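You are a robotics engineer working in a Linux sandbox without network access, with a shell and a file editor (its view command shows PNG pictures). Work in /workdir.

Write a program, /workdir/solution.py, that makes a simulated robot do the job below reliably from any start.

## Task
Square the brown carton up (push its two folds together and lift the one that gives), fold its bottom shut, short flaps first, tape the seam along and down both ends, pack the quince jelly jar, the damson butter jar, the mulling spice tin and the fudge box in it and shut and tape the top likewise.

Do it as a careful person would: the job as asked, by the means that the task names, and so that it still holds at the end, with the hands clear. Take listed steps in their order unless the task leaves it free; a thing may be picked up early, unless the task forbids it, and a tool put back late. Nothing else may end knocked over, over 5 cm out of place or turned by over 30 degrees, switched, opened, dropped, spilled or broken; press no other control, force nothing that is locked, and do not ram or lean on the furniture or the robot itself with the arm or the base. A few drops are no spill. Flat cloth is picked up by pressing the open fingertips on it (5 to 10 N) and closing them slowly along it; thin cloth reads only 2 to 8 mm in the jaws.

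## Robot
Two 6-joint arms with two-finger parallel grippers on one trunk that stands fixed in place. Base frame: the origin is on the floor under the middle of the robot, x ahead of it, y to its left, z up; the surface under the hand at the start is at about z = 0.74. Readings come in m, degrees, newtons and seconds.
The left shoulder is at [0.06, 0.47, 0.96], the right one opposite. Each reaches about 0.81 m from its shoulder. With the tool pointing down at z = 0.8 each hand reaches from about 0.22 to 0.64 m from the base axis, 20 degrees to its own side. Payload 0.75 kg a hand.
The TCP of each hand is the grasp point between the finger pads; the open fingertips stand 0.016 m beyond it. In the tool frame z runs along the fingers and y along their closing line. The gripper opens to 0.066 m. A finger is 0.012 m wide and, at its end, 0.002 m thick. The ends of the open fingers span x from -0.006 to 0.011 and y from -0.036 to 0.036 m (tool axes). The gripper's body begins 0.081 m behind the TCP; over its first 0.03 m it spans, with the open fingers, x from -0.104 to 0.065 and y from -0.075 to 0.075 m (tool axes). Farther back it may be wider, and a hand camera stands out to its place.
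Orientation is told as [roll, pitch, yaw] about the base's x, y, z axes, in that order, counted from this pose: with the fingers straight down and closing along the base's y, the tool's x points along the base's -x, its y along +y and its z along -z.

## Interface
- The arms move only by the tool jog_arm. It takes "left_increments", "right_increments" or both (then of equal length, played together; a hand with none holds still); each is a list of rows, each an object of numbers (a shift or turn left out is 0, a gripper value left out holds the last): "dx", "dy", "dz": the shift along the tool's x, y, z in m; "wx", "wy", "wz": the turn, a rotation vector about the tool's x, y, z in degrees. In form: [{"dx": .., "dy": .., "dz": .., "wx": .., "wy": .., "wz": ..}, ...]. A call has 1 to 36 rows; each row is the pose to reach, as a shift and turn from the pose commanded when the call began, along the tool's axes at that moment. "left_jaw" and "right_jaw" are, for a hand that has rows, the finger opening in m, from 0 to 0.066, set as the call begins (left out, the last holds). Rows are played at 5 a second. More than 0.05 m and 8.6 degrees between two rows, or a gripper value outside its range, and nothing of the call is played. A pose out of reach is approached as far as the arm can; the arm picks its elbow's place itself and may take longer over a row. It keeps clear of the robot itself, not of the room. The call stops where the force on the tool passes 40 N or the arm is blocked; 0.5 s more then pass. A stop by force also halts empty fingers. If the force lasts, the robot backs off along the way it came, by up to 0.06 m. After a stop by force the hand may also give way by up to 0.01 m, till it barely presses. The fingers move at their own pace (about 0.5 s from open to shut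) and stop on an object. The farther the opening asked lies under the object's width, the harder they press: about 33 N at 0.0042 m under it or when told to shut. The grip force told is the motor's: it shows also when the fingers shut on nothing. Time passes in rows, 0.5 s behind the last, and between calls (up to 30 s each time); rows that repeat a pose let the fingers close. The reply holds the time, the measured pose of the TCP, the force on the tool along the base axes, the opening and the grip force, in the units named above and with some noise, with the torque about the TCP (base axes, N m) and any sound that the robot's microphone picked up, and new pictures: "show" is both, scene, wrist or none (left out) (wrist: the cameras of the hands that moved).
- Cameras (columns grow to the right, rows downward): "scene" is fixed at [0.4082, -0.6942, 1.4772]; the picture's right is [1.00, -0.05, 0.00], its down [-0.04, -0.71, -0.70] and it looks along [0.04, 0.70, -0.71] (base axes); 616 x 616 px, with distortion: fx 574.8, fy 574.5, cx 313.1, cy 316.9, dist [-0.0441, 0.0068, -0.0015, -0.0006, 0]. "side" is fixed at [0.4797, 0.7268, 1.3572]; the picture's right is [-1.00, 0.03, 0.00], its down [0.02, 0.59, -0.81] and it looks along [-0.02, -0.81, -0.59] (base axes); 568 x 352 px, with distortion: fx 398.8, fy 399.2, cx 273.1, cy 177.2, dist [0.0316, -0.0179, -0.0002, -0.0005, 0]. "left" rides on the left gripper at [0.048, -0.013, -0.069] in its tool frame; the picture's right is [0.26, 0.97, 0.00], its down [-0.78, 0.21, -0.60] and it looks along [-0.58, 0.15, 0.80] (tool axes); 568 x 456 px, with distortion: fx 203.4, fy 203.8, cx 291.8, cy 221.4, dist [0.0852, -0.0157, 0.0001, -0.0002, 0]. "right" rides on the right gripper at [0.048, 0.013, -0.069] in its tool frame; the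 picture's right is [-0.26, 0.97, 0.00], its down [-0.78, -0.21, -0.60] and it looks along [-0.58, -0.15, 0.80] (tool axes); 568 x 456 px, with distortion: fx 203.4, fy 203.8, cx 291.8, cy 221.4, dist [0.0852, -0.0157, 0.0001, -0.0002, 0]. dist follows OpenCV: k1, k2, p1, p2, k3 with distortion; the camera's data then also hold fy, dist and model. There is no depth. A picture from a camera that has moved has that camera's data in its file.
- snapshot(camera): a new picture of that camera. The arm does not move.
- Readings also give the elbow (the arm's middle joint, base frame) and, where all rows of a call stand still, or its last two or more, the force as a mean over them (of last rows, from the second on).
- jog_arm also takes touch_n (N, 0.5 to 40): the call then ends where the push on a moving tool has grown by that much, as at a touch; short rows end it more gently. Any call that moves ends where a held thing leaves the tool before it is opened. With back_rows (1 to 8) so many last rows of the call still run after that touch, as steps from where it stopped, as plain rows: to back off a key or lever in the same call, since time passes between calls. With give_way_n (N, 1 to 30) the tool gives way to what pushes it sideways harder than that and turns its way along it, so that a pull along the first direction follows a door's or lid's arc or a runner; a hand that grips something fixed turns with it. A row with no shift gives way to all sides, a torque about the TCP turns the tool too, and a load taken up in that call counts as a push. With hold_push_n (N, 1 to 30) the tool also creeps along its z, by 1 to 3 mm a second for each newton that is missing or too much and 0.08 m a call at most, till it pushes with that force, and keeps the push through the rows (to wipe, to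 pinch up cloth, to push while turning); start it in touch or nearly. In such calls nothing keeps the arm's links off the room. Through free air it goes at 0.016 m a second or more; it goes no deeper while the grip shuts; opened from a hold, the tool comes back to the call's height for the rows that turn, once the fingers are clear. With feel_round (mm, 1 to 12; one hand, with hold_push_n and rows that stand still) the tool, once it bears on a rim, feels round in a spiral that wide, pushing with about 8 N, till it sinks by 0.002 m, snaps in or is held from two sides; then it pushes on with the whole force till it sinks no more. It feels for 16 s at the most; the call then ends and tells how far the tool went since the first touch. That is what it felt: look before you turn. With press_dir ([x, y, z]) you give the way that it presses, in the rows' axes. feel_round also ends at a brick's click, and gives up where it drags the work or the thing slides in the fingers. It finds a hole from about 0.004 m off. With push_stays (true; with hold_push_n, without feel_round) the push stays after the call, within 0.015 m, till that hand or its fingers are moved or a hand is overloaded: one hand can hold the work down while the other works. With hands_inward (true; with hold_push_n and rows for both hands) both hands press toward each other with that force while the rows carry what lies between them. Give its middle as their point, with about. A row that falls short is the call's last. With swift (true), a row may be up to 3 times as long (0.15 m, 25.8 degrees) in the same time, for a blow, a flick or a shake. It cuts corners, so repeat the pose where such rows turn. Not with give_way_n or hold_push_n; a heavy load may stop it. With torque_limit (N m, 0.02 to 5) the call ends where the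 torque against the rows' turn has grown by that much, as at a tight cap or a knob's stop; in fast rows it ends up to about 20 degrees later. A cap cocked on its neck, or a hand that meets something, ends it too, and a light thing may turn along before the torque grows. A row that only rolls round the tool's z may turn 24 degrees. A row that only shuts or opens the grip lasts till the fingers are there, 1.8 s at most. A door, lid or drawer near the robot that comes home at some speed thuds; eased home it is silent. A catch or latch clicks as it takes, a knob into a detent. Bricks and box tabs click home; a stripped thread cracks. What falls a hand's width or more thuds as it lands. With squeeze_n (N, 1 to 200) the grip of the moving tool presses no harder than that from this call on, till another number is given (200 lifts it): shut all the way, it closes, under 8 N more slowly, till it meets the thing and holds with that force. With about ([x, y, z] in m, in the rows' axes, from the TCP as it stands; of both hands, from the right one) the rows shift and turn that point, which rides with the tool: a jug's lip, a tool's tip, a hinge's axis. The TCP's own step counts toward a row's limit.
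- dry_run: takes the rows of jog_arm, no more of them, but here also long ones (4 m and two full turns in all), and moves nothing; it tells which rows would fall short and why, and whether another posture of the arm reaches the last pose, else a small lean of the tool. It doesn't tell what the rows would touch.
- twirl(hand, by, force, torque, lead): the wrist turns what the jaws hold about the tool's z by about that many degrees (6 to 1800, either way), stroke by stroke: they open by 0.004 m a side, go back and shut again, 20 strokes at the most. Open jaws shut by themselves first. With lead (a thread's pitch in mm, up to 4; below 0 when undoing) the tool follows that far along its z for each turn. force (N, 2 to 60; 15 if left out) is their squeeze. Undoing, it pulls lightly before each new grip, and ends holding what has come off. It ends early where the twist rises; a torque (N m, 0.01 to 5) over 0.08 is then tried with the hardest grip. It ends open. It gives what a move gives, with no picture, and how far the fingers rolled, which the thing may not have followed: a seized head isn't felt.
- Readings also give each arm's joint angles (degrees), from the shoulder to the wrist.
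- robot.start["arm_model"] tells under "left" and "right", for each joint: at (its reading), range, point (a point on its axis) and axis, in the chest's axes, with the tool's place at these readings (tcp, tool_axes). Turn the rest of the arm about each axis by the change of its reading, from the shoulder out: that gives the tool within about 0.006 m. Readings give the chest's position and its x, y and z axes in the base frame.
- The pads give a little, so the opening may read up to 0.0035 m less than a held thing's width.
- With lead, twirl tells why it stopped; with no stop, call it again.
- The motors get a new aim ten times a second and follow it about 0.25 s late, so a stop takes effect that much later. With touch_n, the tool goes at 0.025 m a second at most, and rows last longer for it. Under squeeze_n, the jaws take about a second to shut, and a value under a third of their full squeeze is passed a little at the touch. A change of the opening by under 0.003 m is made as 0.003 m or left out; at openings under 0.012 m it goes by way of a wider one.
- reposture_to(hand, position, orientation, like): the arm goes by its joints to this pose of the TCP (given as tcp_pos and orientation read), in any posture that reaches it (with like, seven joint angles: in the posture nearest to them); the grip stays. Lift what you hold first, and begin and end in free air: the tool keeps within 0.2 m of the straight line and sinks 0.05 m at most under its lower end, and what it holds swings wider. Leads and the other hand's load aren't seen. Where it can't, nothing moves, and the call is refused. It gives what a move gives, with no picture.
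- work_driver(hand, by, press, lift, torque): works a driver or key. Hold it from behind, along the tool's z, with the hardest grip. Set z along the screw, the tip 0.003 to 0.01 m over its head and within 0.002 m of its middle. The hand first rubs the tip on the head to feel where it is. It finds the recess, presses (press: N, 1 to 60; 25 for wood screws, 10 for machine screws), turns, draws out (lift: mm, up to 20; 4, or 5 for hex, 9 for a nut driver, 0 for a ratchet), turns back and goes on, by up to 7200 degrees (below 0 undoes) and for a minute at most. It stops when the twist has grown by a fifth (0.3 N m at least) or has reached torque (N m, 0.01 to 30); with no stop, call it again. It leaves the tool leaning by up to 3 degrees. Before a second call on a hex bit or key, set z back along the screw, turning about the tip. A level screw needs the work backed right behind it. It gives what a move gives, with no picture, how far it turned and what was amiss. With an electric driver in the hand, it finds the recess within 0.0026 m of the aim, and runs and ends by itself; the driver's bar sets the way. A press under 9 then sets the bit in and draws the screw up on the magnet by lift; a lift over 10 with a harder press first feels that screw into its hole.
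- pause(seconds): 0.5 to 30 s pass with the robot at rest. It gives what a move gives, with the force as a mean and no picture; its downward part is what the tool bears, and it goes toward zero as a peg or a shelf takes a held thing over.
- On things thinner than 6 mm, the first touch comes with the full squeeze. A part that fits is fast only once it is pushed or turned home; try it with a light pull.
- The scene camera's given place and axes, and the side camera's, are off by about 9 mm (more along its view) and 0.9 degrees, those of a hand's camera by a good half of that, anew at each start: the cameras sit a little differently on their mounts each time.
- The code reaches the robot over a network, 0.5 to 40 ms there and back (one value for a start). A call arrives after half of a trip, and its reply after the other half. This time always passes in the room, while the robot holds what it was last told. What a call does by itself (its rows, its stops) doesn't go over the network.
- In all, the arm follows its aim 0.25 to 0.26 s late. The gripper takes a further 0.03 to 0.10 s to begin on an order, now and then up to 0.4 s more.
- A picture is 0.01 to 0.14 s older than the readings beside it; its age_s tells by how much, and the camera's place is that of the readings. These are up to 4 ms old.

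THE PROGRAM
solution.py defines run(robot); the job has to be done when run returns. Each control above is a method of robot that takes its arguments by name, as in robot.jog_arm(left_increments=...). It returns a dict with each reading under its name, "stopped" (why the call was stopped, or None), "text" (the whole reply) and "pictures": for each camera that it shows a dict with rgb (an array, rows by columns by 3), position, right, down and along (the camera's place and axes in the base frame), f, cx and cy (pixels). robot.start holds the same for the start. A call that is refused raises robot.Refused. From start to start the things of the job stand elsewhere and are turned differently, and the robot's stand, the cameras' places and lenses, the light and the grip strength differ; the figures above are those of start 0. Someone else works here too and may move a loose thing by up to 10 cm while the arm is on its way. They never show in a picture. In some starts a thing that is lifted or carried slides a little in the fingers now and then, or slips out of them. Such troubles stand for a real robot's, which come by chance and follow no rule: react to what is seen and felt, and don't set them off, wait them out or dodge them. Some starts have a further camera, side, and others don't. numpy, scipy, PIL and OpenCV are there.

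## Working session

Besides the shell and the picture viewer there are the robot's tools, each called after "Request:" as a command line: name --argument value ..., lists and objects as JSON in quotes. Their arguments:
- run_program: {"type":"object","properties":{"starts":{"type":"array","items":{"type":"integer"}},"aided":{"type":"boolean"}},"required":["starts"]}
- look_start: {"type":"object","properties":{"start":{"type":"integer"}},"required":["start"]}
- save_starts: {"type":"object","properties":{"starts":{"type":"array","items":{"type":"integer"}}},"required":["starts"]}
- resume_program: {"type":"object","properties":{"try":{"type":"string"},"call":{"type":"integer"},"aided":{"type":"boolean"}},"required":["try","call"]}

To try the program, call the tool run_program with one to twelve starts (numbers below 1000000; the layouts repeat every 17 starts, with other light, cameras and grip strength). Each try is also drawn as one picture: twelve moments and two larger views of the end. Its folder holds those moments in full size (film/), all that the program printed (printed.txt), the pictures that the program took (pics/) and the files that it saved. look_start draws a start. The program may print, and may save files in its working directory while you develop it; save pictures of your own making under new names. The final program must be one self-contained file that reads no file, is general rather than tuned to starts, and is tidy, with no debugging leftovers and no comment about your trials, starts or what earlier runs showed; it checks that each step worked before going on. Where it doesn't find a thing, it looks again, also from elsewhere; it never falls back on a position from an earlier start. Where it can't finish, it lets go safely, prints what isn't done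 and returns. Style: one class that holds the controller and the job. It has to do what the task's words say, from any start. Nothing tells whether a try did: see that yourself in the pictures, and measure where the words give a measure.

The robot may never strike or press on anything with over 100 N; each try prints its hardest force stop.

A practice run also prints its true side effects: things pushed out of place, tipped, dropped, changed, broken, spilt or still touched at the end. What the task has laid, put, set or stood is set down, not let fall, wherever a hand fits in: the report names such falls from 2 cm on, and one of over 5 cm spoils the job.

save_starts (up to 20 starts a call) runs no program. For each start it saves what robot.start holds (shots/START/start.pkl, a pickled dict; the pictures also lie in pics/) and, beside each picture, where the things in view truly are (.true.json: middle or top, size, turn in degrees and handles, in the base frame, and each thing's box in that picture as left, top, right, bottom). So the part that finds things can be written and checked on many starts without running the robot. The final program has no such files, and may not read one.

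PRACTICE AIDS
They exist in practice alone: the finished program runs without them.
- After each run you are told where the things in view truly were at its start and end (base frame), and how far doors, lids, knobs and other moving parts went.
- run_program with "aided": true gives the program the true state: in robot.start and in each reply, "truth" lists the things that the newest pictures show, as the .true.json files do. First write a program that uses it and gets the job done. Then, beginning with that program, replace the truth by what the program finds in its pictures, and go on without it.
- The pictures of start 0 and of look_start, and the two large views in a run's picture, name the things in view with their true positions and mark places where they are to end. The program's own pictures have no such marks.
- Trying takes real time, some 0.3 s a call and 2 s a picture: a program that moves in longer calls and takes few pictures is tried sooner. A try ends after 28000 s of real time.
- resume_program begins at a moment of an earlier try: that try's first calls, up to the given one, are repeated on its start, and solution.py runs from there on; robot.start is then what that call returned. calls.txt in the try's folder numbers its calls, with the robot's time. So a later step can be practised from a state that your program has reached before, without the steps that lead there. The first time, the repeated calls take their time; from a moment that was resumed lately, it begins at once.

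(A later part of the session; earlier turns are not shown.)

```bash
cd /workdir/src; sed -n 1,420p d_job.py
```

```text
    # ---------------------------------------------------------------- places on the carton

    def flat(self, along, across, height):
        """A point by the lying carton: along its tube and to the left of the panel that lies on the table."""
        return vec(*self.centre, 0) + rot_z(self.turn) @ vec(along, across, height)

    @property
    def opening(self):
        """The angle by which the lying carton's side walls have risen."""
        return 90 + self.skew if self.skew > -80 else 2

    def at(self, a, b, h):
        return vec(*self.centre, self.rim) + rot_z(self.turn) @ vec(a, b, h)

    def on_flap(self, side, angle, radius, along=0.0):
        """A point on the outside of a flap that is folded in by the angle."""
        hinge, drop = (0.108, 0.004) if side in (FAR, NEAR) else (0.0735, 0.0)
        return self.at(*rot_z(90 * side) @ vec(hinge - radius * sin(angle) + 0.002 * cos(angle), along,
                                               radius * cos(angle) + 0.002 * sin(angle) - drop))

    def lookout(self, hand):
        """A pose clear of the work from which the hand's camera sees the standing carton."""
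        side = 1 if hand == 'left' else -1
        axes = aim(-55 * side, 42)
        return vec(*self.centre, self.rim) - 0.27 * axes[:, 2], axes

    # ---------------------------------------------------------------- the job

    def attempt(self, action):
        """Runs an action and tells whether it went through."""
        try:
            action()
        except RuntimeError as trouble:
            print('Trying again, as', trouble)
            return False
        return True

    def retry(self, action, recover, tries=3):
        """Runs an action; after trouble it recovers and begins again."""
        for _ in range(tries - 1):
            if self.attempt(action):
                return
            recover()
        action()

    def back_off(self, hand):
        """Takes a hand straight up from the work; it opens first unless it holds something."""
        if not self.held[hand]:
            self.grip(hand, OPEN, squeeze_n=200)
        pose = self.pose(hand)
        self.move(**{hand: raised(pose, np.clip(0.96 - pose[0][2], 0.02, 0.14))})

    def way_off(self, hand):
        """A hand's way off the standing carton: back along its fingers and up over the flaps."""
        point, axes = self.pose(hand)
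        point = point - 0.02 * axes[:, 2]
        return [(point, axes), (vec(*point[:2], max(point[2], self.rim + 0.11)), axes)]

    def stand_back(self):
        """Takes both hands off the standing carton and finds it afresh."""
        self.move(**self.both(self.way_off))
        self.move(**self.both(self.lookout), swing=True)
        self.find_carton(shift=0.02, turn=8, shear=2)

    def survey(self):
        first = [self.view_of(name, self.robot.start['pictures'][name]) for name in self.cameras]
        self.move(left=(vec(0.34, 0.14, 1.04), aim(0, 14)), right=(vec(0.34, -0.4, 1.04), aim(0, 14)), swing=True)
        for hand in HANDS:
            self.repose(hand, self.goal[hand])
        second = self.shoot(*CAMERAS)
        for hand in HANDS:
            self.calibrate_mount([view for view in first + second if view['name'] == hand])
        self.centre = vec(0.42, -0.14)
        if not (self.see_carton(0.015, 4, 0.5, first, search=True)
                and self.see_carton(0.004, 1, 0.5, second, still=True)):
            self.find_carton(shift=0.02, shear=0.5)
        self.move(left=(self.flat(-0.06, 0.32, 1.02), aim(0, 18)), right=(self.flat(-0.02, -0.38, 1.02), aim(0, 20)))
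        self.look_twice(lambda: self.see_goods([view for view in first + second if view['name'] != 'right']), 'goods')
        self.look_twice(lambda: self.see_gun(self.flat(0.05, -0.39, 0)[:2], 0.2), 'tape gun')
        ahead = self.centre[0]
        self.bottom_place = vec(max(0.36, ahead - 0.085), -0.108), -22
        self.turning_x = max(0.335, ahead - 0.1)
        self.top_place = vec(max(0.385, ahead - 0.08), -0.13), -31

    def room_to_goods(self):
        return min((place - self.centre) @ rot_z(self.turn)[:2, 1] for place, _ in self.goods.values()) - 0.113

    def centre_carton(self):
        """Drags the flat carton to where both hands have room beside it."""
        least = 0.15 + 0.263 - (self.centre - self.gun[0][:2]) @ rot_z(self.turn)[:2, 1]
        most = self.room_to_goods() - 0.2
        way = vec(np.clip(0.42 - self.centre[0], -0.05, 0.02),
                  np.clip(-0.14 - self.centre[1], least, most) if least < most else (least + most) / 2, 0)
        if np.linalg.norm(way) < 0.015:
            return
        point, axes = self.flat(0, -0.075, TABLE + 0.012), aim(self.turn + 90, 15)
        self.move(right=(point + vec(0, 0, 0.08), axes), right_jaw=OPEN, swing=True)
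        self.move(right=(point + vec(0, 0, 0.014), axes))
        self.feel({'right': vec(0, 0, -0.004)}, 10)
        pressed = self.goal['right'][0] - vec(0, 0, 0.003)
        self.move(right=[(pressed, axes), (pressed + 1.1 * way + 0.008 * unit(way), axes)], step=0.01)
        self.move(right=(self.goal['right'][0] + vec(0, -0.1, 0.2), axes))
        self.centre = self.centre + way[:2]
        self.find_carton(shear=0.5)

    def leave_flat_carton(self):
        self.back_off('right')
        self.find_carton(shift=0.02, shear=0.5)

    def square_up(self):
        self.retry(self.centre_carton, self.leave_flat_carton)
        crease_heights = (0.0015, 0.001), (0.0003, 0.002), (0.003, 0.0), (0.001, -0.001), (0.002, 0.003)
        for number, heights in enumerate(crease_heights):
            if not self.attempt(lambda: self.push_folds(*heights) and self.raise_walls()):
                point, axes = self.pose('right')
                self.move(right=(point + rot_z(self.turn) @ vec(0, -0.08, 0.03), axes), step=0.015)
            self.move(left=raised(self.goal['left'], 0.1), right=raised(self.goal['right'], 0.1))
            self.move(left=(self.flat(-0.06, 0.15, 1.04), aim(self.turn - 60, 30)), swing=True,
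                      right=(self.flat(-0.1, -0.22, 1.04), aim(self.turn + 50, 30)))
            self.find_carton(shift=0.015, shear=8)
            if self.opening > (55 if number < 2 else 40):
                return
        raise RuntimeError('the carton does not open')

    def push_folds(self, left_height, right_height):
        """Pokes both folds at the height of their creases and lifts the right one; tells whether it gave."""
        _, inward, up = rot_z(self.turn).T
        left_axes, right_axes = aim(self.turn - 85, 35, -90), aim(self.turn + 90, 29)

        def beside(height):
            right_fold = -0.131 - 2 * HALF_WIDE * cos(self.opening)
            return {'left': (self.flat(-0.025, 0.126, TABLE + height), left_axes),
                    'right': (self.flat(-0.025, right_fold, TABLE + height + 0.005), right_axes)}

        self.move(**beside(0.08), left_jaw=0.0, right_jaw=0.0, swing=True)
        self.find_carton(shift=0.004, turn=1.5, shear=0.5 if self.opening < 8 else 2)
        self.move(**beside(0.016))
        if not self.feel({hand: -0.004 * up for hand in HANDS}, 14):
            raise RuntimeError('the table is not where it was seen')
        left, right = (self.pose(hand)[0] for hand in HANDS)
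        right = right + right_height * up + max(0, 2 * HALF_WIDE * sin(self.opening) - 0.01) * up
        self.move(left=(left + left_height * up, left_axes), right=(right, right_axes))
        self.move(left=(left + left_height * up - 0.018 * inward, left_axes),
                  right=(right + 0.012 * inward, right_axes), step=0.01)
        for _ in range(12):
            self.move(right=(self.goal['right'][0] + 0.006 * inward, right_axes))
            press = -self.lag('right') @ inward
            slid = (self.pose('right')[0] - right) @ inward > 0.03 + press
            force = np.linalg.norm(self.reading['right_wrist_force'])
            if slid or press > (0.022 if self.opening < 8 else 0.005) or force > 30:
                break
        if slid:
            self.move(right=(self.goal['right'][0] - 0.03 * inward, right_axes))
            return False
        if self.opening >= 8:
            return True
        start, span = self.goal['right'][0], np.linalg.norm(self.pose('left')[0] - self.pose('right')[0])
        arc = [(start + 0.35 * (sin(angle) * up + (1 - cos(angle)) * inward), right_axes) for angle in sweep(0, 12, 1)]
        self.move(right=arc)
        if np.linalg.norm(self.pose('left')[0] - self.pose('right')[0]) < span - 0.007:
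            return True
        self.move(right=arc[::-2] + [(start - 0.04 * inward, right_axes)])
        self.move(left=(left + 0.005 * up, left_axes))
        return False

    def raise_walls(self):
        """Swings the right fold over the left hand's fingertips, bending the creases past square."""
        turn, along, (_, inward, up) = self.turn, rot_z(self.turn)[:2, 0], rot_z(self.turn).T
        stop, fold = self.goal['left'][0], self.pose('right')[0] - 0.006 * self.pose('right')[1][:, 0]
        start = np.degrees(np.arcsin((fold[2] - self.pose('left')[0][2]) / (2 * HALF_WIDE)))
        hinge = fold + 0.152 * (cos(start) * inward - sin(start) * up)
        away = np.clip(0.24 - self.room_to_goods(), 0, 0.07)

        def shift(angle):
            return -away * np.clip((angle - 70) / 12, 0, 1) * inward

        def right_pose(angle):
            """The fingers lean over the rising fold and cover it like a roof, so that it cannot ride up."""
            axes = aim(turn + 90, np.interp(angle, (30, 50, 78, 105, 125), (29, 22, -14, -14, 8)))
            radius = np.interp(angle, (30, 50, 72, 88), (0.144, 0.147, 0.147, 0.15))
            depth = np.interp(angle, (72, 88), (0, 0.01))
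            corner = hinge + shift(angle) + radius * (sin(angle) * up - cos(angle) * inward)
            return corner + axes @ vec(0.006 + 0.3 * depth, 0, depth), axes

        def left_pose(angle):
            height = np.interp(angle, (30, 60, 75, 90, 105, 135), (0, 0.003, 0.02, 0.045, 0.05, 0.045))
            out = np.interp(angle, (30, 60), (0, 0.005)) - height * cos(angle) / sin(angle)
            return (stop + shift(angle) + height * up + out * inward,
                    aim(turn - 85, np.interp(angle, (75, 100), (35, 62)), np.interp(angle, (70, 86), (-90, 0))))

        def spring_back(angle):
            """Notes where the tube will lie when it is let go from this angle."""
            self.centre = (hinge + shift(angle) + HALF_LONG * inward)[:2] + (self.centre - hinge[:2]) @ along * along
            self.skew = max(angle - 68, 3) - 90

        for angles in (sweep(start, 70, 4)[1:], sweep(70, 86, 1.05)[1:], sweep(86, 116, 3.5)[1:]):
            self.move(right=[right_pose(angle) for angle in angles], left=[left_pose(angle) for angle in angles])
            spring_back(angles[-1])
        for angle in (121, 125, 129, 133, 137):
            self.move(right=right_pose(angle), left=left_pose(angle))
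            if self.lag('right') @ (up - inward) > 0.009:
                break
        spring_back(133)
        angles, axes = sweep(angle - 10, 88), right_pose(125)[1]
        back = [(right_pose(angle)[0], axes) for angle in angles]
        self.move(right=back + [(back[-1][0] - 0.105 * inward + 0.003 * up, axes)],
                  left=[left_pose(max(angle, 110)) for angle in angles])

    def on_roof(self, along, tilt, height):
        """The right hand's pose with the fingers round the lying tube's upper wall."""
        return (self.flat(along, -2 * HALF_WIDE * cos(self.opening) + 0.01,
                          TABLE + 0.005 + 2 * HALF_WIDE * sin(self.opening) + height), aim(self.turn, tilt, -90))

    def lift_tube(self):
        self.move(right=self.on_roof(-0.15, 50, 0.1), right_jaw=OPEN, swing=True)
        self.find_carton(shift=0.004, turn=1.5, shear=2)
        self.move(right=[self.on_roof(-0.145, 56, 0.012), self.on_roof(-0.1, 60, 0.012)], step=0.02)
        self.centre[0] = max(self.centre[0], 0.375)
        self.move(right=[self.on_roof(-0.06, 70, 0.012), self.on_roof(-0.033, 85, 0.008)], step=0.016)
        self.take('right', 'carton', 0.001, 0.008)
        self.move(right=raised(self.goal['right'], 0.98 - self.goal['right'][0][2]))

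    def leave_tube(self):
        """Draws the open fingers out of the lying tube and looks for it again."""
        self.release('right', OPEN)
        height = max(0.012, self.pose('right')[0][2] - self.on_roof(0, 0, 0)[0][2])
        self.move(right=[self.on_roof(-0.1, 60, height), self.on_roof(-0.145, 56, height),
                         self.on_roof(-0.15, 50, 0.12)])
        self.find_carton(shift=0.02, turn=8, shear=8)

    def stand_up(self):
        """Pinches the upper wall, stands the tube bottom up and shears it square."""
        self.retry(self.lift_tube, self.leave_tube)
        pitched = self.turn + 90
        self.centre, self.turn = self.bottom_place
        self.rim = RIM_UPSIDE_DOWN

        def hanging(azimuth, height):
            return self.at(0, 0, height) + rot_z(azimuth) @ vec(0, -HALF_WIDE, 0), aim(azimuth, 0)

        self.move(right=[(vec(0.45, -0.17, 0.99), aim(pitched, 0)), hanging(pitched + 25, 0.05),
                         hanging(180 + self.turn, 0.028)],
                  left=[(self.at(-0.2, 0.14, 0.15), aim(self.turn - 15, 35)),
                        (self.at(-0.22, -0.01, 0.13), aim(self.turn, 50))], swing=True)
        self.move(right=hanging(180 + self.turn, -0.003), step=0.006, squeeze_n=6)
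        self.feel({'right': vec(0, 0, -0.005)}, 10)
        self.move(right=raised(self.pose('right'), -0.004), squeeze_n=200)
        self.skew = -self.skew
        self.centre = self.at(-HALF_WIDE * sin(self.skew), HALF_WIDE * (1 - cos(self.skew)), 0)[:2]
        self.find_carton(shear=7)
        self.shear_square()
        self.release('right', 0.05)
        axes = aim(180 + self.turn, 0)
        self.move(right=[(self.at(0, 0.07, 0.04), lean(self.turn + 90, 8, axes)),
                         (self.at(0, 0.06, 0.1), lean(self.turn + 90, 18, axes)),
                         (self.at(0.02, 0, 0.14), lean(self.turn + 90, 15, aim(self.turn + 130, 0)))])

    def shear_square(self):
        """Pushes the near flap's end while the right hand holds the left wall, a little past square."""
        for depth in (-0.092, -0.078):
            axes = aim(self.turn, 50)
            self.centre = self.at(HALF_WIDE * sin(self.skew), HALF_WIDE * (cos(self.skew) - 1), 0)[:2]
            self.move(left=[(self.at(-0.2, -0.035, 0.07), axes), (self.at(-0.19, -0.035, 0.015), axes),
                            (self.at(-0.15, -0.035, 0.015), axes)], left_jaw=0.0)
            self.move(left=(self.at(depth, -0.035, 0.015), axes), step=0.012)
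            self.move(left=(self.at(-0.135, -0.035, 0.015), axes), step=0.006)
            self.move(left=[(self.at(-0.16, -0.035, 0.015), axes), (self.at(-0.19, -0.02, 0.08), axes)], left_jaw=0.04)
            self.skew = 5
            self.expect(NEAR, 0, 5)
            self.find_carton(shift=0.008, shear=6)
            if self.skew < 9:
                return

    def shut_flaps(self):
        def fold_all():
            self.find_carton(shift=0.008, shear=5)
            if self.flaps[RIGHT] < 25:  # once folded, the right flap keeps the short ones down
                self.fold_short_flaps()
            self.fold_left_flap()
            self.fold_right_flap()
            self.hold_seam()

        self.retry(fold_all, self.leave_flaps, 4)

    def leave_flaps(self):
        """Turns a pinched left flap back out of the short flaps' way, and takes both hands off."""
        if self.held['left']:
            self.move(left=[self.pinch(angle) for angle in sweep(20, -25, 8)])
            self.release('left', 0.04)
            self.move(left=[self.pinch(-15, 0.06), self.pinch(-10, 0.085, 0.03)])
            self.flaps[LEFT] = -5
        self.move(**self.both(self.way_off))
        self.flaps[:], self.flap_doubt[:] = np.clip(self.flaps, (45, -30, 45, -30), (60, 30, 60, 30)), 20

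    def fold_short_flaps(self):
        """Folds the far flap, which braces the tube, then the near one; the right hand's fingers end on both."""
        upright, left_axes = aim(self.turn, 0, -90), aim(self.turn, 50)

        def far(angle):
            """The sloping back of a finger bears on the flap's edge, which hardly pushes the carton."""
            axes = aim(self.turn, np.interp(angle, (65, 104), (40, 0)), -90)
            depth = np.interp(angle, (0, 55, 65), (0.035, 0.022, 0))
            edge = self.on_flap(FAR, angle, np.interp(angle, (55, 65), (FLAP, 0.052)))
            return edge + axes @ vec(0, -0.036 - 0.466 * depth, depth), axes

        def near(angle):
            return self.on_flap(NEAR, angle, np.interp(angle, (60, 100), (0.054, 0.045))), left_axes

        start = min(self.flaps[FAR], 40) - 12
        self.move(right=raised(far(start), 0.04), right_jaw=OPEN,
                  left=(self.at(-0.19, 0.03, 0.06), left_axes), left_jaw=0.04, swing=True)
        self.find_carton(shift=0.004, turn=2)
        self.move(right=[far(angle) for angle in sweep(start, 104, 7)] + [(self.at(0.0785, 0, -0.021), upright)],
                  left=(self.at(-0.135, 0, -0.01), left_axes), step=0.02)
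        self.move(left=[near(angle) for angle in sweep(min(self.flaps[NEAR], 40) - 20, 103)], step=0.02)
        self.move(right=[(self.at(*place), upright) for place in ((0.086, 0, 0), (0.086, 0, 0.07))])
        self.expect(FAR, 50, 12)
        self.expect(NEAR, 100, 6)
        self.see_carton(shear=4)
        upright = aim(self.turn, 0, -90)
        self.move(right=(self.at(0.04, -0.012, 0.062), upright))
        way_down = (0.019, -0.015, 0.034), (0.005, -0.02, 0.005), (0.002, -0.028, -0.025)
        self.move(right=[(self.at(*place), upright) for place in way_down], step=0.012)
        self.move(left=(self.at(-0.17, 0, 0.06), left_axes))
        self.expect(FAR, 100, 8)

    def pinch(self, angle, back=0.0, height=0.0):
        """The left hand's pose on the near end of the left flap."""
        return (self.on_flap(LEFT, angle, 0.054, 0.08 + back) + vec(0, 0, height),
                from_rotvec(rot_z(self.turn)[:, 0] * angle) @ aim(self.turn, 80))

    def push(self, hand, angle):
        """A hand's pose on the outside of the long flap on its side; it comes from below one that hangs out."""
        side = 1 if hand == 'left' else -1
        axes = aim(-80, 70) if hand == 'left' else aim(max(self.turn + 90, 68), 55)
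        if angle < -30:
            b, h = (np.interp(angle, (-60, -30), ends) for ends in ((0.17, 0.105), (0, 0.03)))
            return self.at(-0.04, side * b, h), axes
        radius = np.interp(angle, (-30, 30, 90), (0.05, 0.056, 0.046))
        return self.on_flap(LEFT if side > 0 else RIGHT, angle, radius, 0.05 if side > 0 else -0.04), axes

    def on_left_flap(self, angle):
        return self.pinch(angle, 0, -0.005) if self.held['left'] else self.push('left', angle)

    def fold_left_flap(self):
        """Folds it far enough to keep the short flaps down."""
        for first, last in ((self.meet_left_flap(), 40), (46, 72)):
            self.move(left=[self.on_left_flap(angle) for angle in sweep(first, last, 6)])
            if np.linalg.norm(self.lag('left')) > (0.018 if last == 40 else 0.03):
                raise RuntimeError('a short flap is in the way')
        for side, angle, doubt in ((FAR, 80, 10), (NEAR, 80, 10), (LEFT, 64, 8)):
            self.expect(side, angle, doubt)

    def meet_left_flap(self):
        """The empty carton's flap is pinched, as a push would shove the carton away; gives the angle to go on from."""
        if self.rim == RIM_UPRIGHT:
            start = max(self.flaps[LEFT] - 30, -60)
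            self.move(left=[(self.at(-0.12, 0.16, 0.11), aim(-60, 45)), raised(self.push('left', start), 0.08)],
                      left_jaw=0.02, swing=True)
            self.see_carton(0.005, 2)
            return start
        self.move(left=self.pinch(self.flaps[LEFT], 0.085, 0.01), left_jaw=0.05, swing=True)
        self.see_carton(0.008, 4)
        self.move(left=[self.pinch(self.flaps[LEFT], 0.06), self.pinch(self.flaps[LEFT])])
        self.take('left', 'left flap', 0.001, 0.008)
        return self.flaps[LEFT]

    def fold_right_flap(self):
        """Pushes it over while the left hand holds the left one, and then holds it near the far end."""
        start = max(self.flaps[RIGHT] - 30, -60)
        point, axes = self.push('right', start)
        self.move(right=(self.at(0.0, -0.035, 0.11), lean(self.turn + 90, 15, aim(self.turn, 0, -90))), swing=True)
        self.move(right=[(self.at(-0.02, -0.15, 0.11), aim(max(self.turn + 90, 72), 35)),
                         (point + rot_z(self.turn) @ vec(0, -0.02, 0), axes)])
        self.see_carton(0.008, 4)
        self.expect(RIGHT, 90, 3)
        self.move(right=[self.push('right', angle) for angle in sweep(start, 95)])
        self.move(right=[(self.at(0.045, -0.032, h), axes) for h in (-0.004, -0.012)], right_jaw=0.03)

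    def hold_seam(self):
        """Presses both long flaps down with the left hand's open fingers, one on each."""
        axes = aim(self.turn, 50)

        def push(angle):
            finger = self.on_flap(LEFT, angle, np.interp(angle, (50, 90), (0.055, 0.04)), 0.02)
            return finger - rot_z(self.turn) @ vec(0, 0.034, 0), axes

        if self.held['left']:
            self.held['left'] = None
            self.move(left=self.pinch(55), left_jaw=0.014, hold=1)
            self.move(left=[self.pinch(45, 0.07), self.pinch(30, 0.09, 0.05)])
        else:
            self.move(left=[self.push('left', 40), raised(self.push('left', 0), 0.06)])
        self.move(left=(self.at(-0.13, 0.03, 0.11), axes), left_jaw=OPEN, swing=True)
        for side, angle, doubt in ((FAR, 92, 3), (NEAR, 92, 3), (LEFT, 30, 15)):
            self.expect(side, angle, doubt)
        self.see_carton(0.008, 4)
        start = self.flaps[LEFT] - 15
        self.move(left=[raised(push(start), 0.04)] + [push(angle) for angle in sweep(start, 90)]
                  + [(self.at(-0.02, 0, -0.035), axes)], step=0.02)
        self.move(right=(self.at(0.05, -0.07, 0.07), self.goal['right'][1]))
        self.move(right=self.lookout('right'), swing=True)
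        self.check_shut()

    def check_shut(self):
        """Looks for a long flap that stands open, and then measures the shut carton."""
        views = self.shoot(*CAMERAS)
        self.flaps[:], self.flap_doubt[:] = 91, (1, 25, 1, 25)
        self.see_carton(0.008, 4, 2, views, search=True)
        if min(self.flaps[LEFT], self.flaps[RIGHT]) < 60:
            raise RuntimeError('a long flap stands open')
        self.flaps[:], self.flap_doubt[:] = 91, 1

    # ---------------------------------------------------------------- taping

    def gun_grip(self, droop, height=0.0):
        """The right hand's pose on the gun at its resting place, the handle lifted so that the head droops."""
        middle, yaw = self.gun
        head = vec(0.15, 0, -0.025)
```

```bash
cd /workdir/src; sed -n 420,845p d_job.py
```

```text
        head = vec(0.15, 0, -0.025)
        point = middle + rot_z(yaw) @ (head + rot_y(droop) @ (GUN_GRIP - head))
        return point + vec(0, 0, height - TCP_TO_TIP), aim(yaw, 0, 180)

    def gun_pose(self, a, h, tilt, b=0.0):
        """The right hand's pose for the roller's middle at a, b, h, the handle tilted toward the near end."""
        gun = rot_z(self.turn) @ rot_y(-tilt) @ np.array([[0, 1, 0], [0, 0, -1], [-1, 0, 0]])
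        middle, seated = gun_in_hand(self.gun_seat)
        axes = gun @ seated.T
        return self.at(a, b, h) - gun @ GUN_ROLLER - axes @ middle, axes

    def roller(self):
        """The roller's a, b and h."""
        (point, axes), (middle, seated) = self.pose('right'), gun_in_hand(self.gun_seat)
        return (point + axes @ (middle + seated @ GUN_ROLLER) - self.at(0, 0, 0)) @ rot_z(self.turn)

    def find_gun(self):
        self.look_twice(lambda: self.see_gun(self.gun[0][:2], 0.13), 'tape gun')

    def over_gun(self):
        point, axes = self.gun_grip(0, 0.16)
        return point + rot_z(self.gun[1]) @ vec(0.025, 0, 0), lean(self.gun[1], 8, axes)

    def suit_gun_to_wrist(self):
        """The wrist has a dead sector; there the jaws turn the gun by a few degrees as they shut."""
        middle, yaw = self.gun
        grip = middle + rot_z(yaw) @ GUN_GRIP
        toward = np.degrees(np.arctan2(grip[1] - SHOULDER['right'][1], grip[0] - SHOULDER['right'][0]))
        if abs(yaw - toward) < 10:
            yaw = toward + (10 if yaw - toward > -3 else -10)
        self.gun = grip - rot_z(yaw) @ GUN_GRIP, yaw

    def take_gun(self):
        self.suit_gun_to_wrist()
        self.move(right=self.over_gun(), right_jaw=OPEN, swing=True)
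        self.find_gun()
        self.suit_gun_to_wrist()
        self.move(right=self.gun_grip(0, 0.07), swing=True)
        self.move(right=[self.gun_grip(0, 0.04), self.gun_grip(0)], step=0.018)
        self.take('right', 'tape gun', 0.015, 0.035, hold=4, squeeze_n=10)
        self.move(right=[self.gun_grip(droop) for droop in sweep(4, GUN_DROOP, 4)])
        self.grip('right', 0.0, squeeze_n=200)
        self.gun_lifted = True
        self.move(right=self.gun_grip(GUN_DROOP, 0.07))
        self.see_gun_in_hand()

    def fetch_gun(self):
        self.retry(self.take_gun, self.drop_gun_grip)

    def drop_gun_grip(self):
        """After trouble the gun is laid down, to be taken afresh."""
        if self.gun_lifted:
            self.lay_gun_down()
        self.release('right', OPEN, squeeze_n=200)
        self.back_off('right')

    def lay_gun_down(self):
        if self.gun_lifted:
            self.move(right=self.gun_grip(GUN_DROOP, 0.09), swing=True)
            self.gun_lifted = False
            lowering = [self.gun_grip(droop) for droop in sweep(GUN_DROOP, 0, 5)]
            self.move(right=[self.gun_grip(GUN_DROOP, 0.02)] + lowering, step=0.02)
        self.release('right', OPEN)

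    def put_gun_back(self):
        self.retry(self.lay_gun_down, lambda: self.back_off('right'))
        self.move(right=[self.gun_grip(0, 0.07), self.over_gun()], swing=True)
        self.find_gun()

    def lay_tape(self):
        self.retry(self.stroke, self.break_off_stroke)
        self.lift_gun(left=[raised(self.goal['left'], 0.09), self.lookout('left')])
        if self.rips:
            raise RuntimeError('the tape has not parted')
        self.check_shut()

    def stroke(self):
        """Lays one strip: up the far wall, along the seam and down the near wall."""
        if not self.gun_lifted:
            self.fetch_gun()
        self.move(right=[self.gun_pose(0.13, 0.06, 14, -0.14), self.gun_pose(0.143, 0.045, 14)], swing=True)
        self.see_gun_in_hand()
        self.rips = 0
        self.tape_far_wall()
        self.tape_seam()
        self.tape_near_wall()

    def lift_gun(self, **other_hand):
        """Takes the gun off the carton and aside, which parts a tape that is not yet cut."""
        a, _, h = self.roller()
        a, tilt = (-0.16, 38) if a < -0.11 else (0.143 if a > 0.11 else a, 14)
        self.move(right=self.gun_pose(a, h + 0.015, tilt), step=0.012)
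        self.move(right=[self.gun_pose(a, 0.07, tilt), self.gun_pose(-0.02, 0.08, 15, -0.17)], **other_hand)

    def break_off_stroke(self):
        if self.gun_lifted:
            self.lift_gun()
        else:
            self.back_off('right')
        self.find_carton(shear=1.5)

    def tape_far_wall(self):
        """The handle stands upright at first, or the gun's side plate would keep the roller off the wall."""
        self.move(right=[self.gun_pose(0.143, h, 14, 0.003) for h in (0.045, -0.055)], step=0.02)
        self.move(right=self.gun_pose(0.118, -0.055, 9, 0.003), step=0.01)
        for a in (0.1, 0.094, 0.088):
            self.move(right=self.gun_pose(a, -0.055, 3, 0.003), step=0.006, hold=1)
            if self.rips:
                break
        for h, tilt in ((-0.045, 4), (-0.035, 6), (-0.025, 8), (-0.015, 10), (-0.005, 12)):
            self.move(right=self.gun_pose(min(a, 0.094), h, tilt, 0.003), step=0.004)
        if self.rips < 2:
            raise RuntimeError('the tape did not take on the far wall')

    def tape_seam(self):
        """Rolls over the far edge, and along the seam till the roller drops off the near edge."""
        before = self.rips
        over_edge = (0.1, 0.012), (0.095, 0.014), (0.085, 0), (0.05, -0.004)
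        self.move(right=[self.gun_pose(a, h, 10, 0.002) for a, h in over_edge], step=0.008)
        if self.rips <= before:
            raise RuntimeError('the tape did not take on the seam')
        self.see_gun_in_hand()
        b = 0.003 - np.clip(self.roller()[1], -0.01, 0.01)
        self.hold_beside_seam()
        self.move(right=[self.gun_pose(-0.02, -0.008, 10, b), self.gun_pose(-0.1, -0.008, 12, b + 0.003)], step=0.012)
        press = self.lag('right')[2]
        for a in np.arange(-0.112, -0.16, -0.008):
            self.move(right=self.gun_pose(a, -0.008, 14, b + 0.005))
            if self.lag('right')[2] < press - 0.005:
                break
        if self.rips < before + 3:
            raise RuntimeError('the tape ran off the seam')

    def hold_beside_seam(self):
        """The left hand makes way for the gun and holds the carton down by its left edge."""
        axes = aim(self.turn - 70, 55)
        if np.linalg.norm(to_rotvec(axes.T @ self.goal['left'][1])) > 30:
            self.move(left=(self.at(-0.04, 0, 0.05), aim(self.turn, 50)))
            self.move(left=[(self.at(-0.08, 0.07, 0.06), aim(self.turn - 30, 30)), (self.at(0, 0.06, 0.04), axes)],
                      swing=True)
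            self.move(left=[(self.at(0, 0.052, 0.004), axes), (self.at(-0.003, 0.063, -0.028), axes)],
                      left_jaw=0.04, step=0.018)

    def on_near_wall(self, a, h, tilt=64):
        return self.gun_pose(a, h, tilt, 0.005)

    def tape_near_wall(self):
        """Each rip tells of 2 cm laid. The gun turns in the jaws as it presses, so it is seen anew each time."""
        self.move(right=[self.on_near_wall(-0.135, -0.004, 30), self.on_near_wall(-0.14, 0.002, 60)], step=0.012)
        before, laid = self.rips, 0
        for attempt in range(3):
            self.see_gun_in_hand()
            first = 0.004 * attempt - 0.003 - 0.02 * laid
            a = self.press_near_wall(first)
            for h in sweep(first, -0.05, 0.009):
                self.move(right=self.on_near_wall(a, h), step=0.0035)
                laid = max(laid, self.rips - before)
                if laid in (0, 3) or self.rips < before:
                    break
            if laid > 2 or self.rips < before:
                break
            self.move(right=self.on_near_wall(-0.135, h), step=0.012)
        if laid < 2:
            raise RuntimeError('the tape did not take on the near wall')
        self.cut_tape(a, h)

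    def press_near_wall(self, h):
        """Presses the roller in till the tape takes, short of sliding the carton; gives the a to roll down at."""
        before = self.rips
        self.move(right=self.on_near_wall(-0.135, h), step=0.012)
        for a in (-0.115, -0.109, -0.104, -0.099, -0.094):
            self.move(right=self.on_near_wall(a, h), step=0.005, hold=1)
            if self.rips != before or self.lag('right') @ rot_z(self.turn)[:, 0] < -0.012:
                break
        return a + 0.002

    def cut_tape(self, a, h):
        """Rocks the gun back till its blade bites."""
        for tilt in (50, 42):
            if self.rips:
                self.move(right=self.on_near_wall(a, h, tilt), hold=1)

    # ---------------------------------------------------------------- turning over and packing

    def clamp(self, hand, gap, h, pitch, spin, roll=0.0):
        """The pose of a hand at a long wall, `gap` off it, rolled about the line between the hands."""
        side = 1 if hand == 'left' else -1
        axes = from_rotvec(rot_z(self.turn)[:, 1] * roll) @ aim(self.turn - 90 * side, 90 - pitch, spin)
        return self.at(0, side * (0.0785 + gap), h), axes

    def both(self, poses_of):
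        return {hand: poses_of(hand) for hand in HANDS}

    def squeeze(self, lag):
        """Steps the hands toward each other till they are held off by the lag; gives their goals' gap to the walls."""
        across = rot_z(self.turn)[:, 1]
        for _ in range(10):
            self.move(left=(self.goal['left'][0] - 0.004 * across, self.goal['left'][1]),
                      right=(self.goal['right'][0] + 0.004 * across, self.goal['right'][1]))
            held_off = (self.lag('left') - self.lag('right')) @ across
            if held_off > lag or (held_off > lag / 2 and -across @ self.reading['right_wrist_force'] > 11):
                return (self.goal['left'][0] - self.goal['right'][0]) @ across / 2 - 0.0785
        raise RuntimeError('the carton is not between the hands')

    def carry(self, place, turn, poses_of, parts):
        """Moves the carton between the hands to a place; poses_of(hand, part of the way) tells how they hold it."""
        centre, start, poses = self.centre, self.turn, {hand: [] for hand in HANDS}
        for part in np.linspace(0, 1, parts + 1)[1:]:
            self.centre, self.turn = centre + (place - centre) * part, start + (turn - start) * part
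            for hand in HANDS:
                poses[hand].append(poses_of(hand, part))
        self.move(**poses)

    def turn_over(self):
        if self.rim == RIM_UPSIDE_DOWN:
            self.move(right=self.lookout('right'), swing=True)
            self.find_carton(shear=1.5)
            self.slide_to_lane()
            self.roll_over()
        self.move(left=(self.at(0, 0.25, 0.16), aim(-90, 35)), swing=True)

    def slide_to_lane(self):
        """Slides the carton to where level hands keep clear of the goods and the gun, and turns it straight."""
        self.move(**self.both(lambda hand: self.clamp(hand, 0.05, 0.04, 45, 180)),
                  left_jaw=OPEN, right_jaw=OPEN, swing=True)
        self.find_carton(shift=0.004, turn=2, shear=1)
        self.move(**self.both(lambda hand: [self.clamp(hand, gap, -0.045, 40, 180) for gap in (0.03, 0.008)]))
        gap = self.squeeze(0.006)
        least, most = self.gun[0][1] + 0.33, self.nearest_goods() - 0.34
        lane = np.clip(self.centre[1], least, most) if least < most else (least + most) / 2
        self.carry(self.centre, 0, lambda hand, part: self.clamp(hand, gap, -0.045, 40, 180), 5)
        lane = max(lane, 0.22 - np.sqrt(0.585 ** 2 - (self.centre[0] - SHOULDER['left'][0]) ** 2))
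        self.carry(vec(self.centre[0], lane), 0,
                   lambda hand, part: self.clamp(hand, gap, -0.045, 40 - 15 * part ** 2, 180), 8)
        self.move(**self.both(lambda hand: self.clamp(hand, 0.014, -0.045, 25, 180)))

    def roll_over(self):
        """Only the pads grip card, so the hands lie almost level while they clamp the carton and roll it."""
        def pose(hand, h, pitch, roll=0.0):
            return self.clamp(hand, gap, h, pitch, 180, 6 - roll)

        self.see_carton(shear=1)
        gap, h = 0.007, -0.055
        self.move(**self.both(lambda hand: pose(hand, h, 10)), left_jaw=0.04, right_jaw=0.04)
        gap = self.squeeze(0.016)
        top, low = 0.94 - self.rim, TABLE + 0.003 - h - self.rim
        self.carry(vec(self.turning_x, self.centre[1]), 0,
                   lambda hand, part: pose(hand, h + (top - h) * part ** 0.6, 10 - 5 * part), 8)
        self.carry(self.centre, 0, lambda hand, part: pose(hand, top, 5 - 10 * part, 180 * part), 32)
        self.carry(self.centre, 0, lambda hand, part: pose(hand, top + (low - top) * part, -5 - 9 * part, 180), 12)
        self.rim, self.skew, self.flaps[:], self.flap_doubt[:], gap = RIM_UPRIGHT, -self.skew, 0, 3, 0.004
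        self.move(**self.both(lambda hand: pose(hand, -0.035, -25, 180)), step=0.008)
        self.move(**self.both(lambda hand: [self.clamp(hand, 0.035, -0.02, 40, 0), self.clamp(hand, 0.08, 0.1, 50, 0)]),
                  left_jaw=OPEN, right_jaw=OPEN)
        self.find_carton()

    def spread_flaps(self):
        """Bends both long flaps outward at once, to make room for the hand."""
        def inside(hand, angle, height=0.0):
            side = 1 if hand == 'left' else -1
            axes = lean(self.turn - 90 * side, np.interp(angle, (0, 60), (24, 4)), aim(self.turn, 0))
            finger = self.on_flap(LEFT if side > 0 else RIGHT, -angle, 0.052) + vec(0, 0, height)
            return finger + 0.033 * side * axes[:, 1], axes

        self.shift_sideways(-0.142, 1)
        self.move(**self.both(lambda hand: inside(hand, -15, 0.06)), left_jaw=OPEN, right_jaw=OPEN, swing=True)
        self.find_carton(shift=0.004, turn=2, shear=1)
        for side in (LEFT, RIGHT):
            self.expect(side, -30, 25)
        self.move(**self.both(lambda hand: [inside(hand, -15, 0.06), inside(hand, -15)]
                              + [inside(hand, angle) for angle in sweep(0, 112, 8)]))
        self.move(**self.both(lambda hand: [inside(hand, 80), inside(hand, 50, 0.02), inside(hand, 40, 0.09)]))
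        self.move(left=(self.at(0, 0.22, 0.2), aim(-90, 25)), right=self.clamp('right', 0.1, 0.12, 45, 0), swing=True)
        for side in (LEFT, RIGHT):
            self.expect(side, -55, 12)
        self.find_carton(shear=1)
        self.flap_doubt[:] = 2

    def shift_sideways(self, least, most):
        """Pushes the upright carton left, or hooks it right, with the right hand's open fingers at its right wall."""
        if least <= self.centre[1] <= most:
            return
        pushing = self.centre[1] < least
        way_in = (((0.1, 0.02, 35), (0.075, -0.02, 30), (0.012, -0.045, 27)) if pushing
                  else ((-0.03, 0.06, 70), (-0.03, -0.022, 75)))
        self.move(right=[self.clamp('right', *pose, 0) for pose in way_in], right_jaw=OPEN)
        self.turn, self.centre = 0, vec(self.centre[0], least + 0.008 if pushing else most - 0.008)
        self.move(right=self.clamp('right', 0 if pushing else -0.004, *way_in[-1][1:], 0), step=0.014)
        self.move(right=[self.clamp('right', *pose, 0) for pose in way_in[::-1] + ((0.1, 0.12, 45),)])
        self.find_carton(shear=1)

    def nearest_goods(self):
        return min(place[1] for place, _ in self.goods.values())

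    def grasp_pose(self, name, azimuth, tilt, height=0.0):
        return vec(*self.goods[name][0], BOARD + GOODS[name] - GRIP_DEPTH[name] + height), aim(azimuth, tilt)

    def pick(self, name, tilt):
        azimuth = self.choose_azimuth(name)
        self.shift_sideways(-1, self.goods[name][0][1] - 0.21)
        self.move(left=self.grasp_pose(name, azimuth, tilt, 0.13), left_jaw=OPEN, swing=True)
        self.look_twice(lambda: self.see_good(name), name)
        self.move(left=self.grasp_pose(name, azimuth, tilt, 0.06))
        self.look_twice(lambda: self.see_good(name), name)
        self.move(left=[self.grasp_pose(name, azimuth, tilt, 0.04), self.grasp_pose(name, azimuth, tilt)], step=0.015)
        self.take('left', name, 0.036, 0.06, hold=4, squeeze_n=12 if name == 'fudge box' else 200)
        self.move(left=self.grasp_pose(name, azimuth, tilt, 0.2 - GOODS[name]))

    def choose_azimuth(self, name):
        place, yaw = self.goods[name]
        toward = np.degrees(np.arctan2(*(place - SHOULDER['left'][:2])[::-1]))
        others = [other[0] - place for key, other in self.goods.items() if key != name]
        if name == 'fudge box':
            options = [yaw - 90, yaw + 90]
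        elif others:
            nearest = min(others, key=np.linalg.norm)
            options = np.degrees(np.arctan2(nearest[1], nearest[0])) + np.arange(45, 360, 90)
        else:
            options = [toward]
        return min(options, key=lambda azimuth: abs((azimuth - toward + 180) % 360 - 180))

    def place(self, name, a, b, azimuth, tilt, tip):
        def pose(a, b, lift):
            axes = lean(self.turn, tip * np.clip((0.14 - lift) / 0.05, 0, 1), aim(self.turn + azimuth, tilt))
            height = FLOOR - self.rim + GOODS[name] - GRIP_DEPTH[name] + 0.026 * sin(tip) + lift
            return self.at(a, b, height), lean(self.turn - 90, np.interp(lift, (0.02, 0.1), (0, 10)), axes)

        lane = SHOULDER['left'][1] - np.sqrt(0.595 ** 2 - (self.centre[0] - 0.06) ** 2)
        self.shift_sideways(lane - 0.008, lane + 0.012)
        self.check_held(name)
        self.move(left=pose(0, 0.14, 0.165), swing=True)
        self.find_carton(shift=0.005, turn=2, shear=1)
        way = [pose(a * 0.3, 0.06, 0.145), pose(a * 0.6, b * 0.4 + 0.01, 0.105), pose(a, b, 0.05)]
        self.move(left=way, step=0.02)
        self.move(left=pose(a, b, 0.004), step=0.012)
        self.check_held(name)
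        if self.lag('left')[2] > 0.017:
            raise RuntimeError(f'the {name} does not go down to the floor of the carton')
        self.release('left', 0.063)
        self.move(left=way[::-1])
        self.look_twice(lambda: self.see_packed(name, a, b), name)
        del self.goods[name]
        self.move(left=pose(0, 0.14, 0.165))
        self.find_carton(shift=0.005, turn=2, shear=1)

    def check_held(self, name):
        if self.held['left'] != name or self.width('left') < 0.036:
            self.held['left'] = None
            raise RuntimeError(f'the {name} slipped out of the fingers')

    def pack(self, name, a, b, azimuth, tilt, tip=0.0):
        """Sets a thing down at a, b, the fingers tilted toward an azimuth and tipped toward the far wall."""
        def pick_and_place():
            if name in self.goods:
                if not self.held['left']:
                    self.pick(name, tilt)
                self.place(name, a, b, azimuth, tilt, tip)

        self.retry(pick_and_place, lambda: self.back_off('left'), 4)

    def after_tow(self, way):
        """The carton's centre and turn after its far right corner has been pulled along a straight way."""
        corner, turn = vec(0.106, -0.071, 0), self.turn
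        for _ in range(10):
            turn += np.degrees(np.cross(rot_z(turn) @ corner, way / 10)[2] / 0.023)
        return (self.at(*corner) + way - rot_z(turn) @ corner)[:2], turn

    def miss_of_top_place(self, place):
        (centre, turn), (best_centre, best_turn) = place, self.top_place
        return np.linalg.norm(np.r_[(centre - best_centre) / vec(0.01, 0.02), (turn - best_turn) / 3])

    def slide_to_top_place(self):
        """Tows the carton by its far right corner to where its top can be taped; it turns as it trails."""
        def corner(inset, h):
            return self.at(0.102 - inset, inset - 0.068, h), aim(self.turn + 20, 18, -20)

        if self.miss_of_top_place((self.centre, self.turn)) < 3:
            return
        self.move(right=corner(0.025, 0.09), right_jaw=0.0, left=(self.at(-0.03, 0.22, 0.18), aim(-70, 35)), swing=True)
        self.find_carton(shift=0.005, turn=2, shear=1)
        self.move(right=[corner(0.02, 0.04), corner(0.015, -0.025), corner(0, -0.025)])
        self.centre, self.turn = min((self.after_tow(vec(x, y, 0)) for x in np.arange(-0.04, 0.08, 0.005)
                                      for y in np.arange(-0.2, -0.015, 0.005)), key=self.miss_of_top_place)
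        self.move(right=corner(-0.004, -0.025), step=0.012)
        self.move(right=[corner(0.015, -0.025), corner(0.025, 0.1)])
        self.find_carton(shift=0.015, turn=8, shear=1)

    def finish(self):
        self.move(right=self.lookout('right'), swing=True)
        self.check_shut()

    def steps(self):
        def patient(step):
            return partial(self.retry, step, self.stand_back)

        taping = [('fetch the tape gun', self.fetch_gun), ('tape the seam', self.lay_tape),
                  ('put the gun back', self.put_gun_back)]
        packing = [(f'pack the {name}', partial(self.pack, name, *place)) for name, place in PACKING.items()]
        return [('find the things', self.survey), ('square the carton up', self.square_up),
                ('stand it bottom up', self.stand_up), ('fold the bottom shut', self.shut_flaps), *taping,
                ('turn it over', patient(self.turn_over)), ('spread the top flaps', patient(self.spread_flaps)),
                *packing, ('slide the carton', patient(self.slide_to_top_place)),
                ('fold the top shut', self.shut_flaps), *taping, ('finish', self.finish)]

    def set_down(self, hand):
        """Puts down what a hand holds: the gun and the goods where they came from, the carton where it is."""
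        name = self.held[hand]
        if name == 'tape gun':
            if self.gun_lifted and abs(self.roller()[1]) < 0.1:
                self.lift_gun()
            self.lay_gun_down()
        elif name in GOODS:
            self.back_off(hand)
            self.move(**{hand: raised(self.taken_at[hand], 0.16)}, swing=True)
            self.move(**{hand: raised(self.taken_at[hand], 0.002)}, step=0.015)
        elif name == 'carton':
            self.feel({hand: vec(0, 0, -0.008)}, 20)
        self.held[hand] = None

    def let_go(self):
        for hand in HANDS[::-1]:
            try:
                self.set_down(hand)
                self.back_off(hand)
            except RuntimeError as trouble:
                print(f'The {hand} hand is not clear, as {trouble}.')
```

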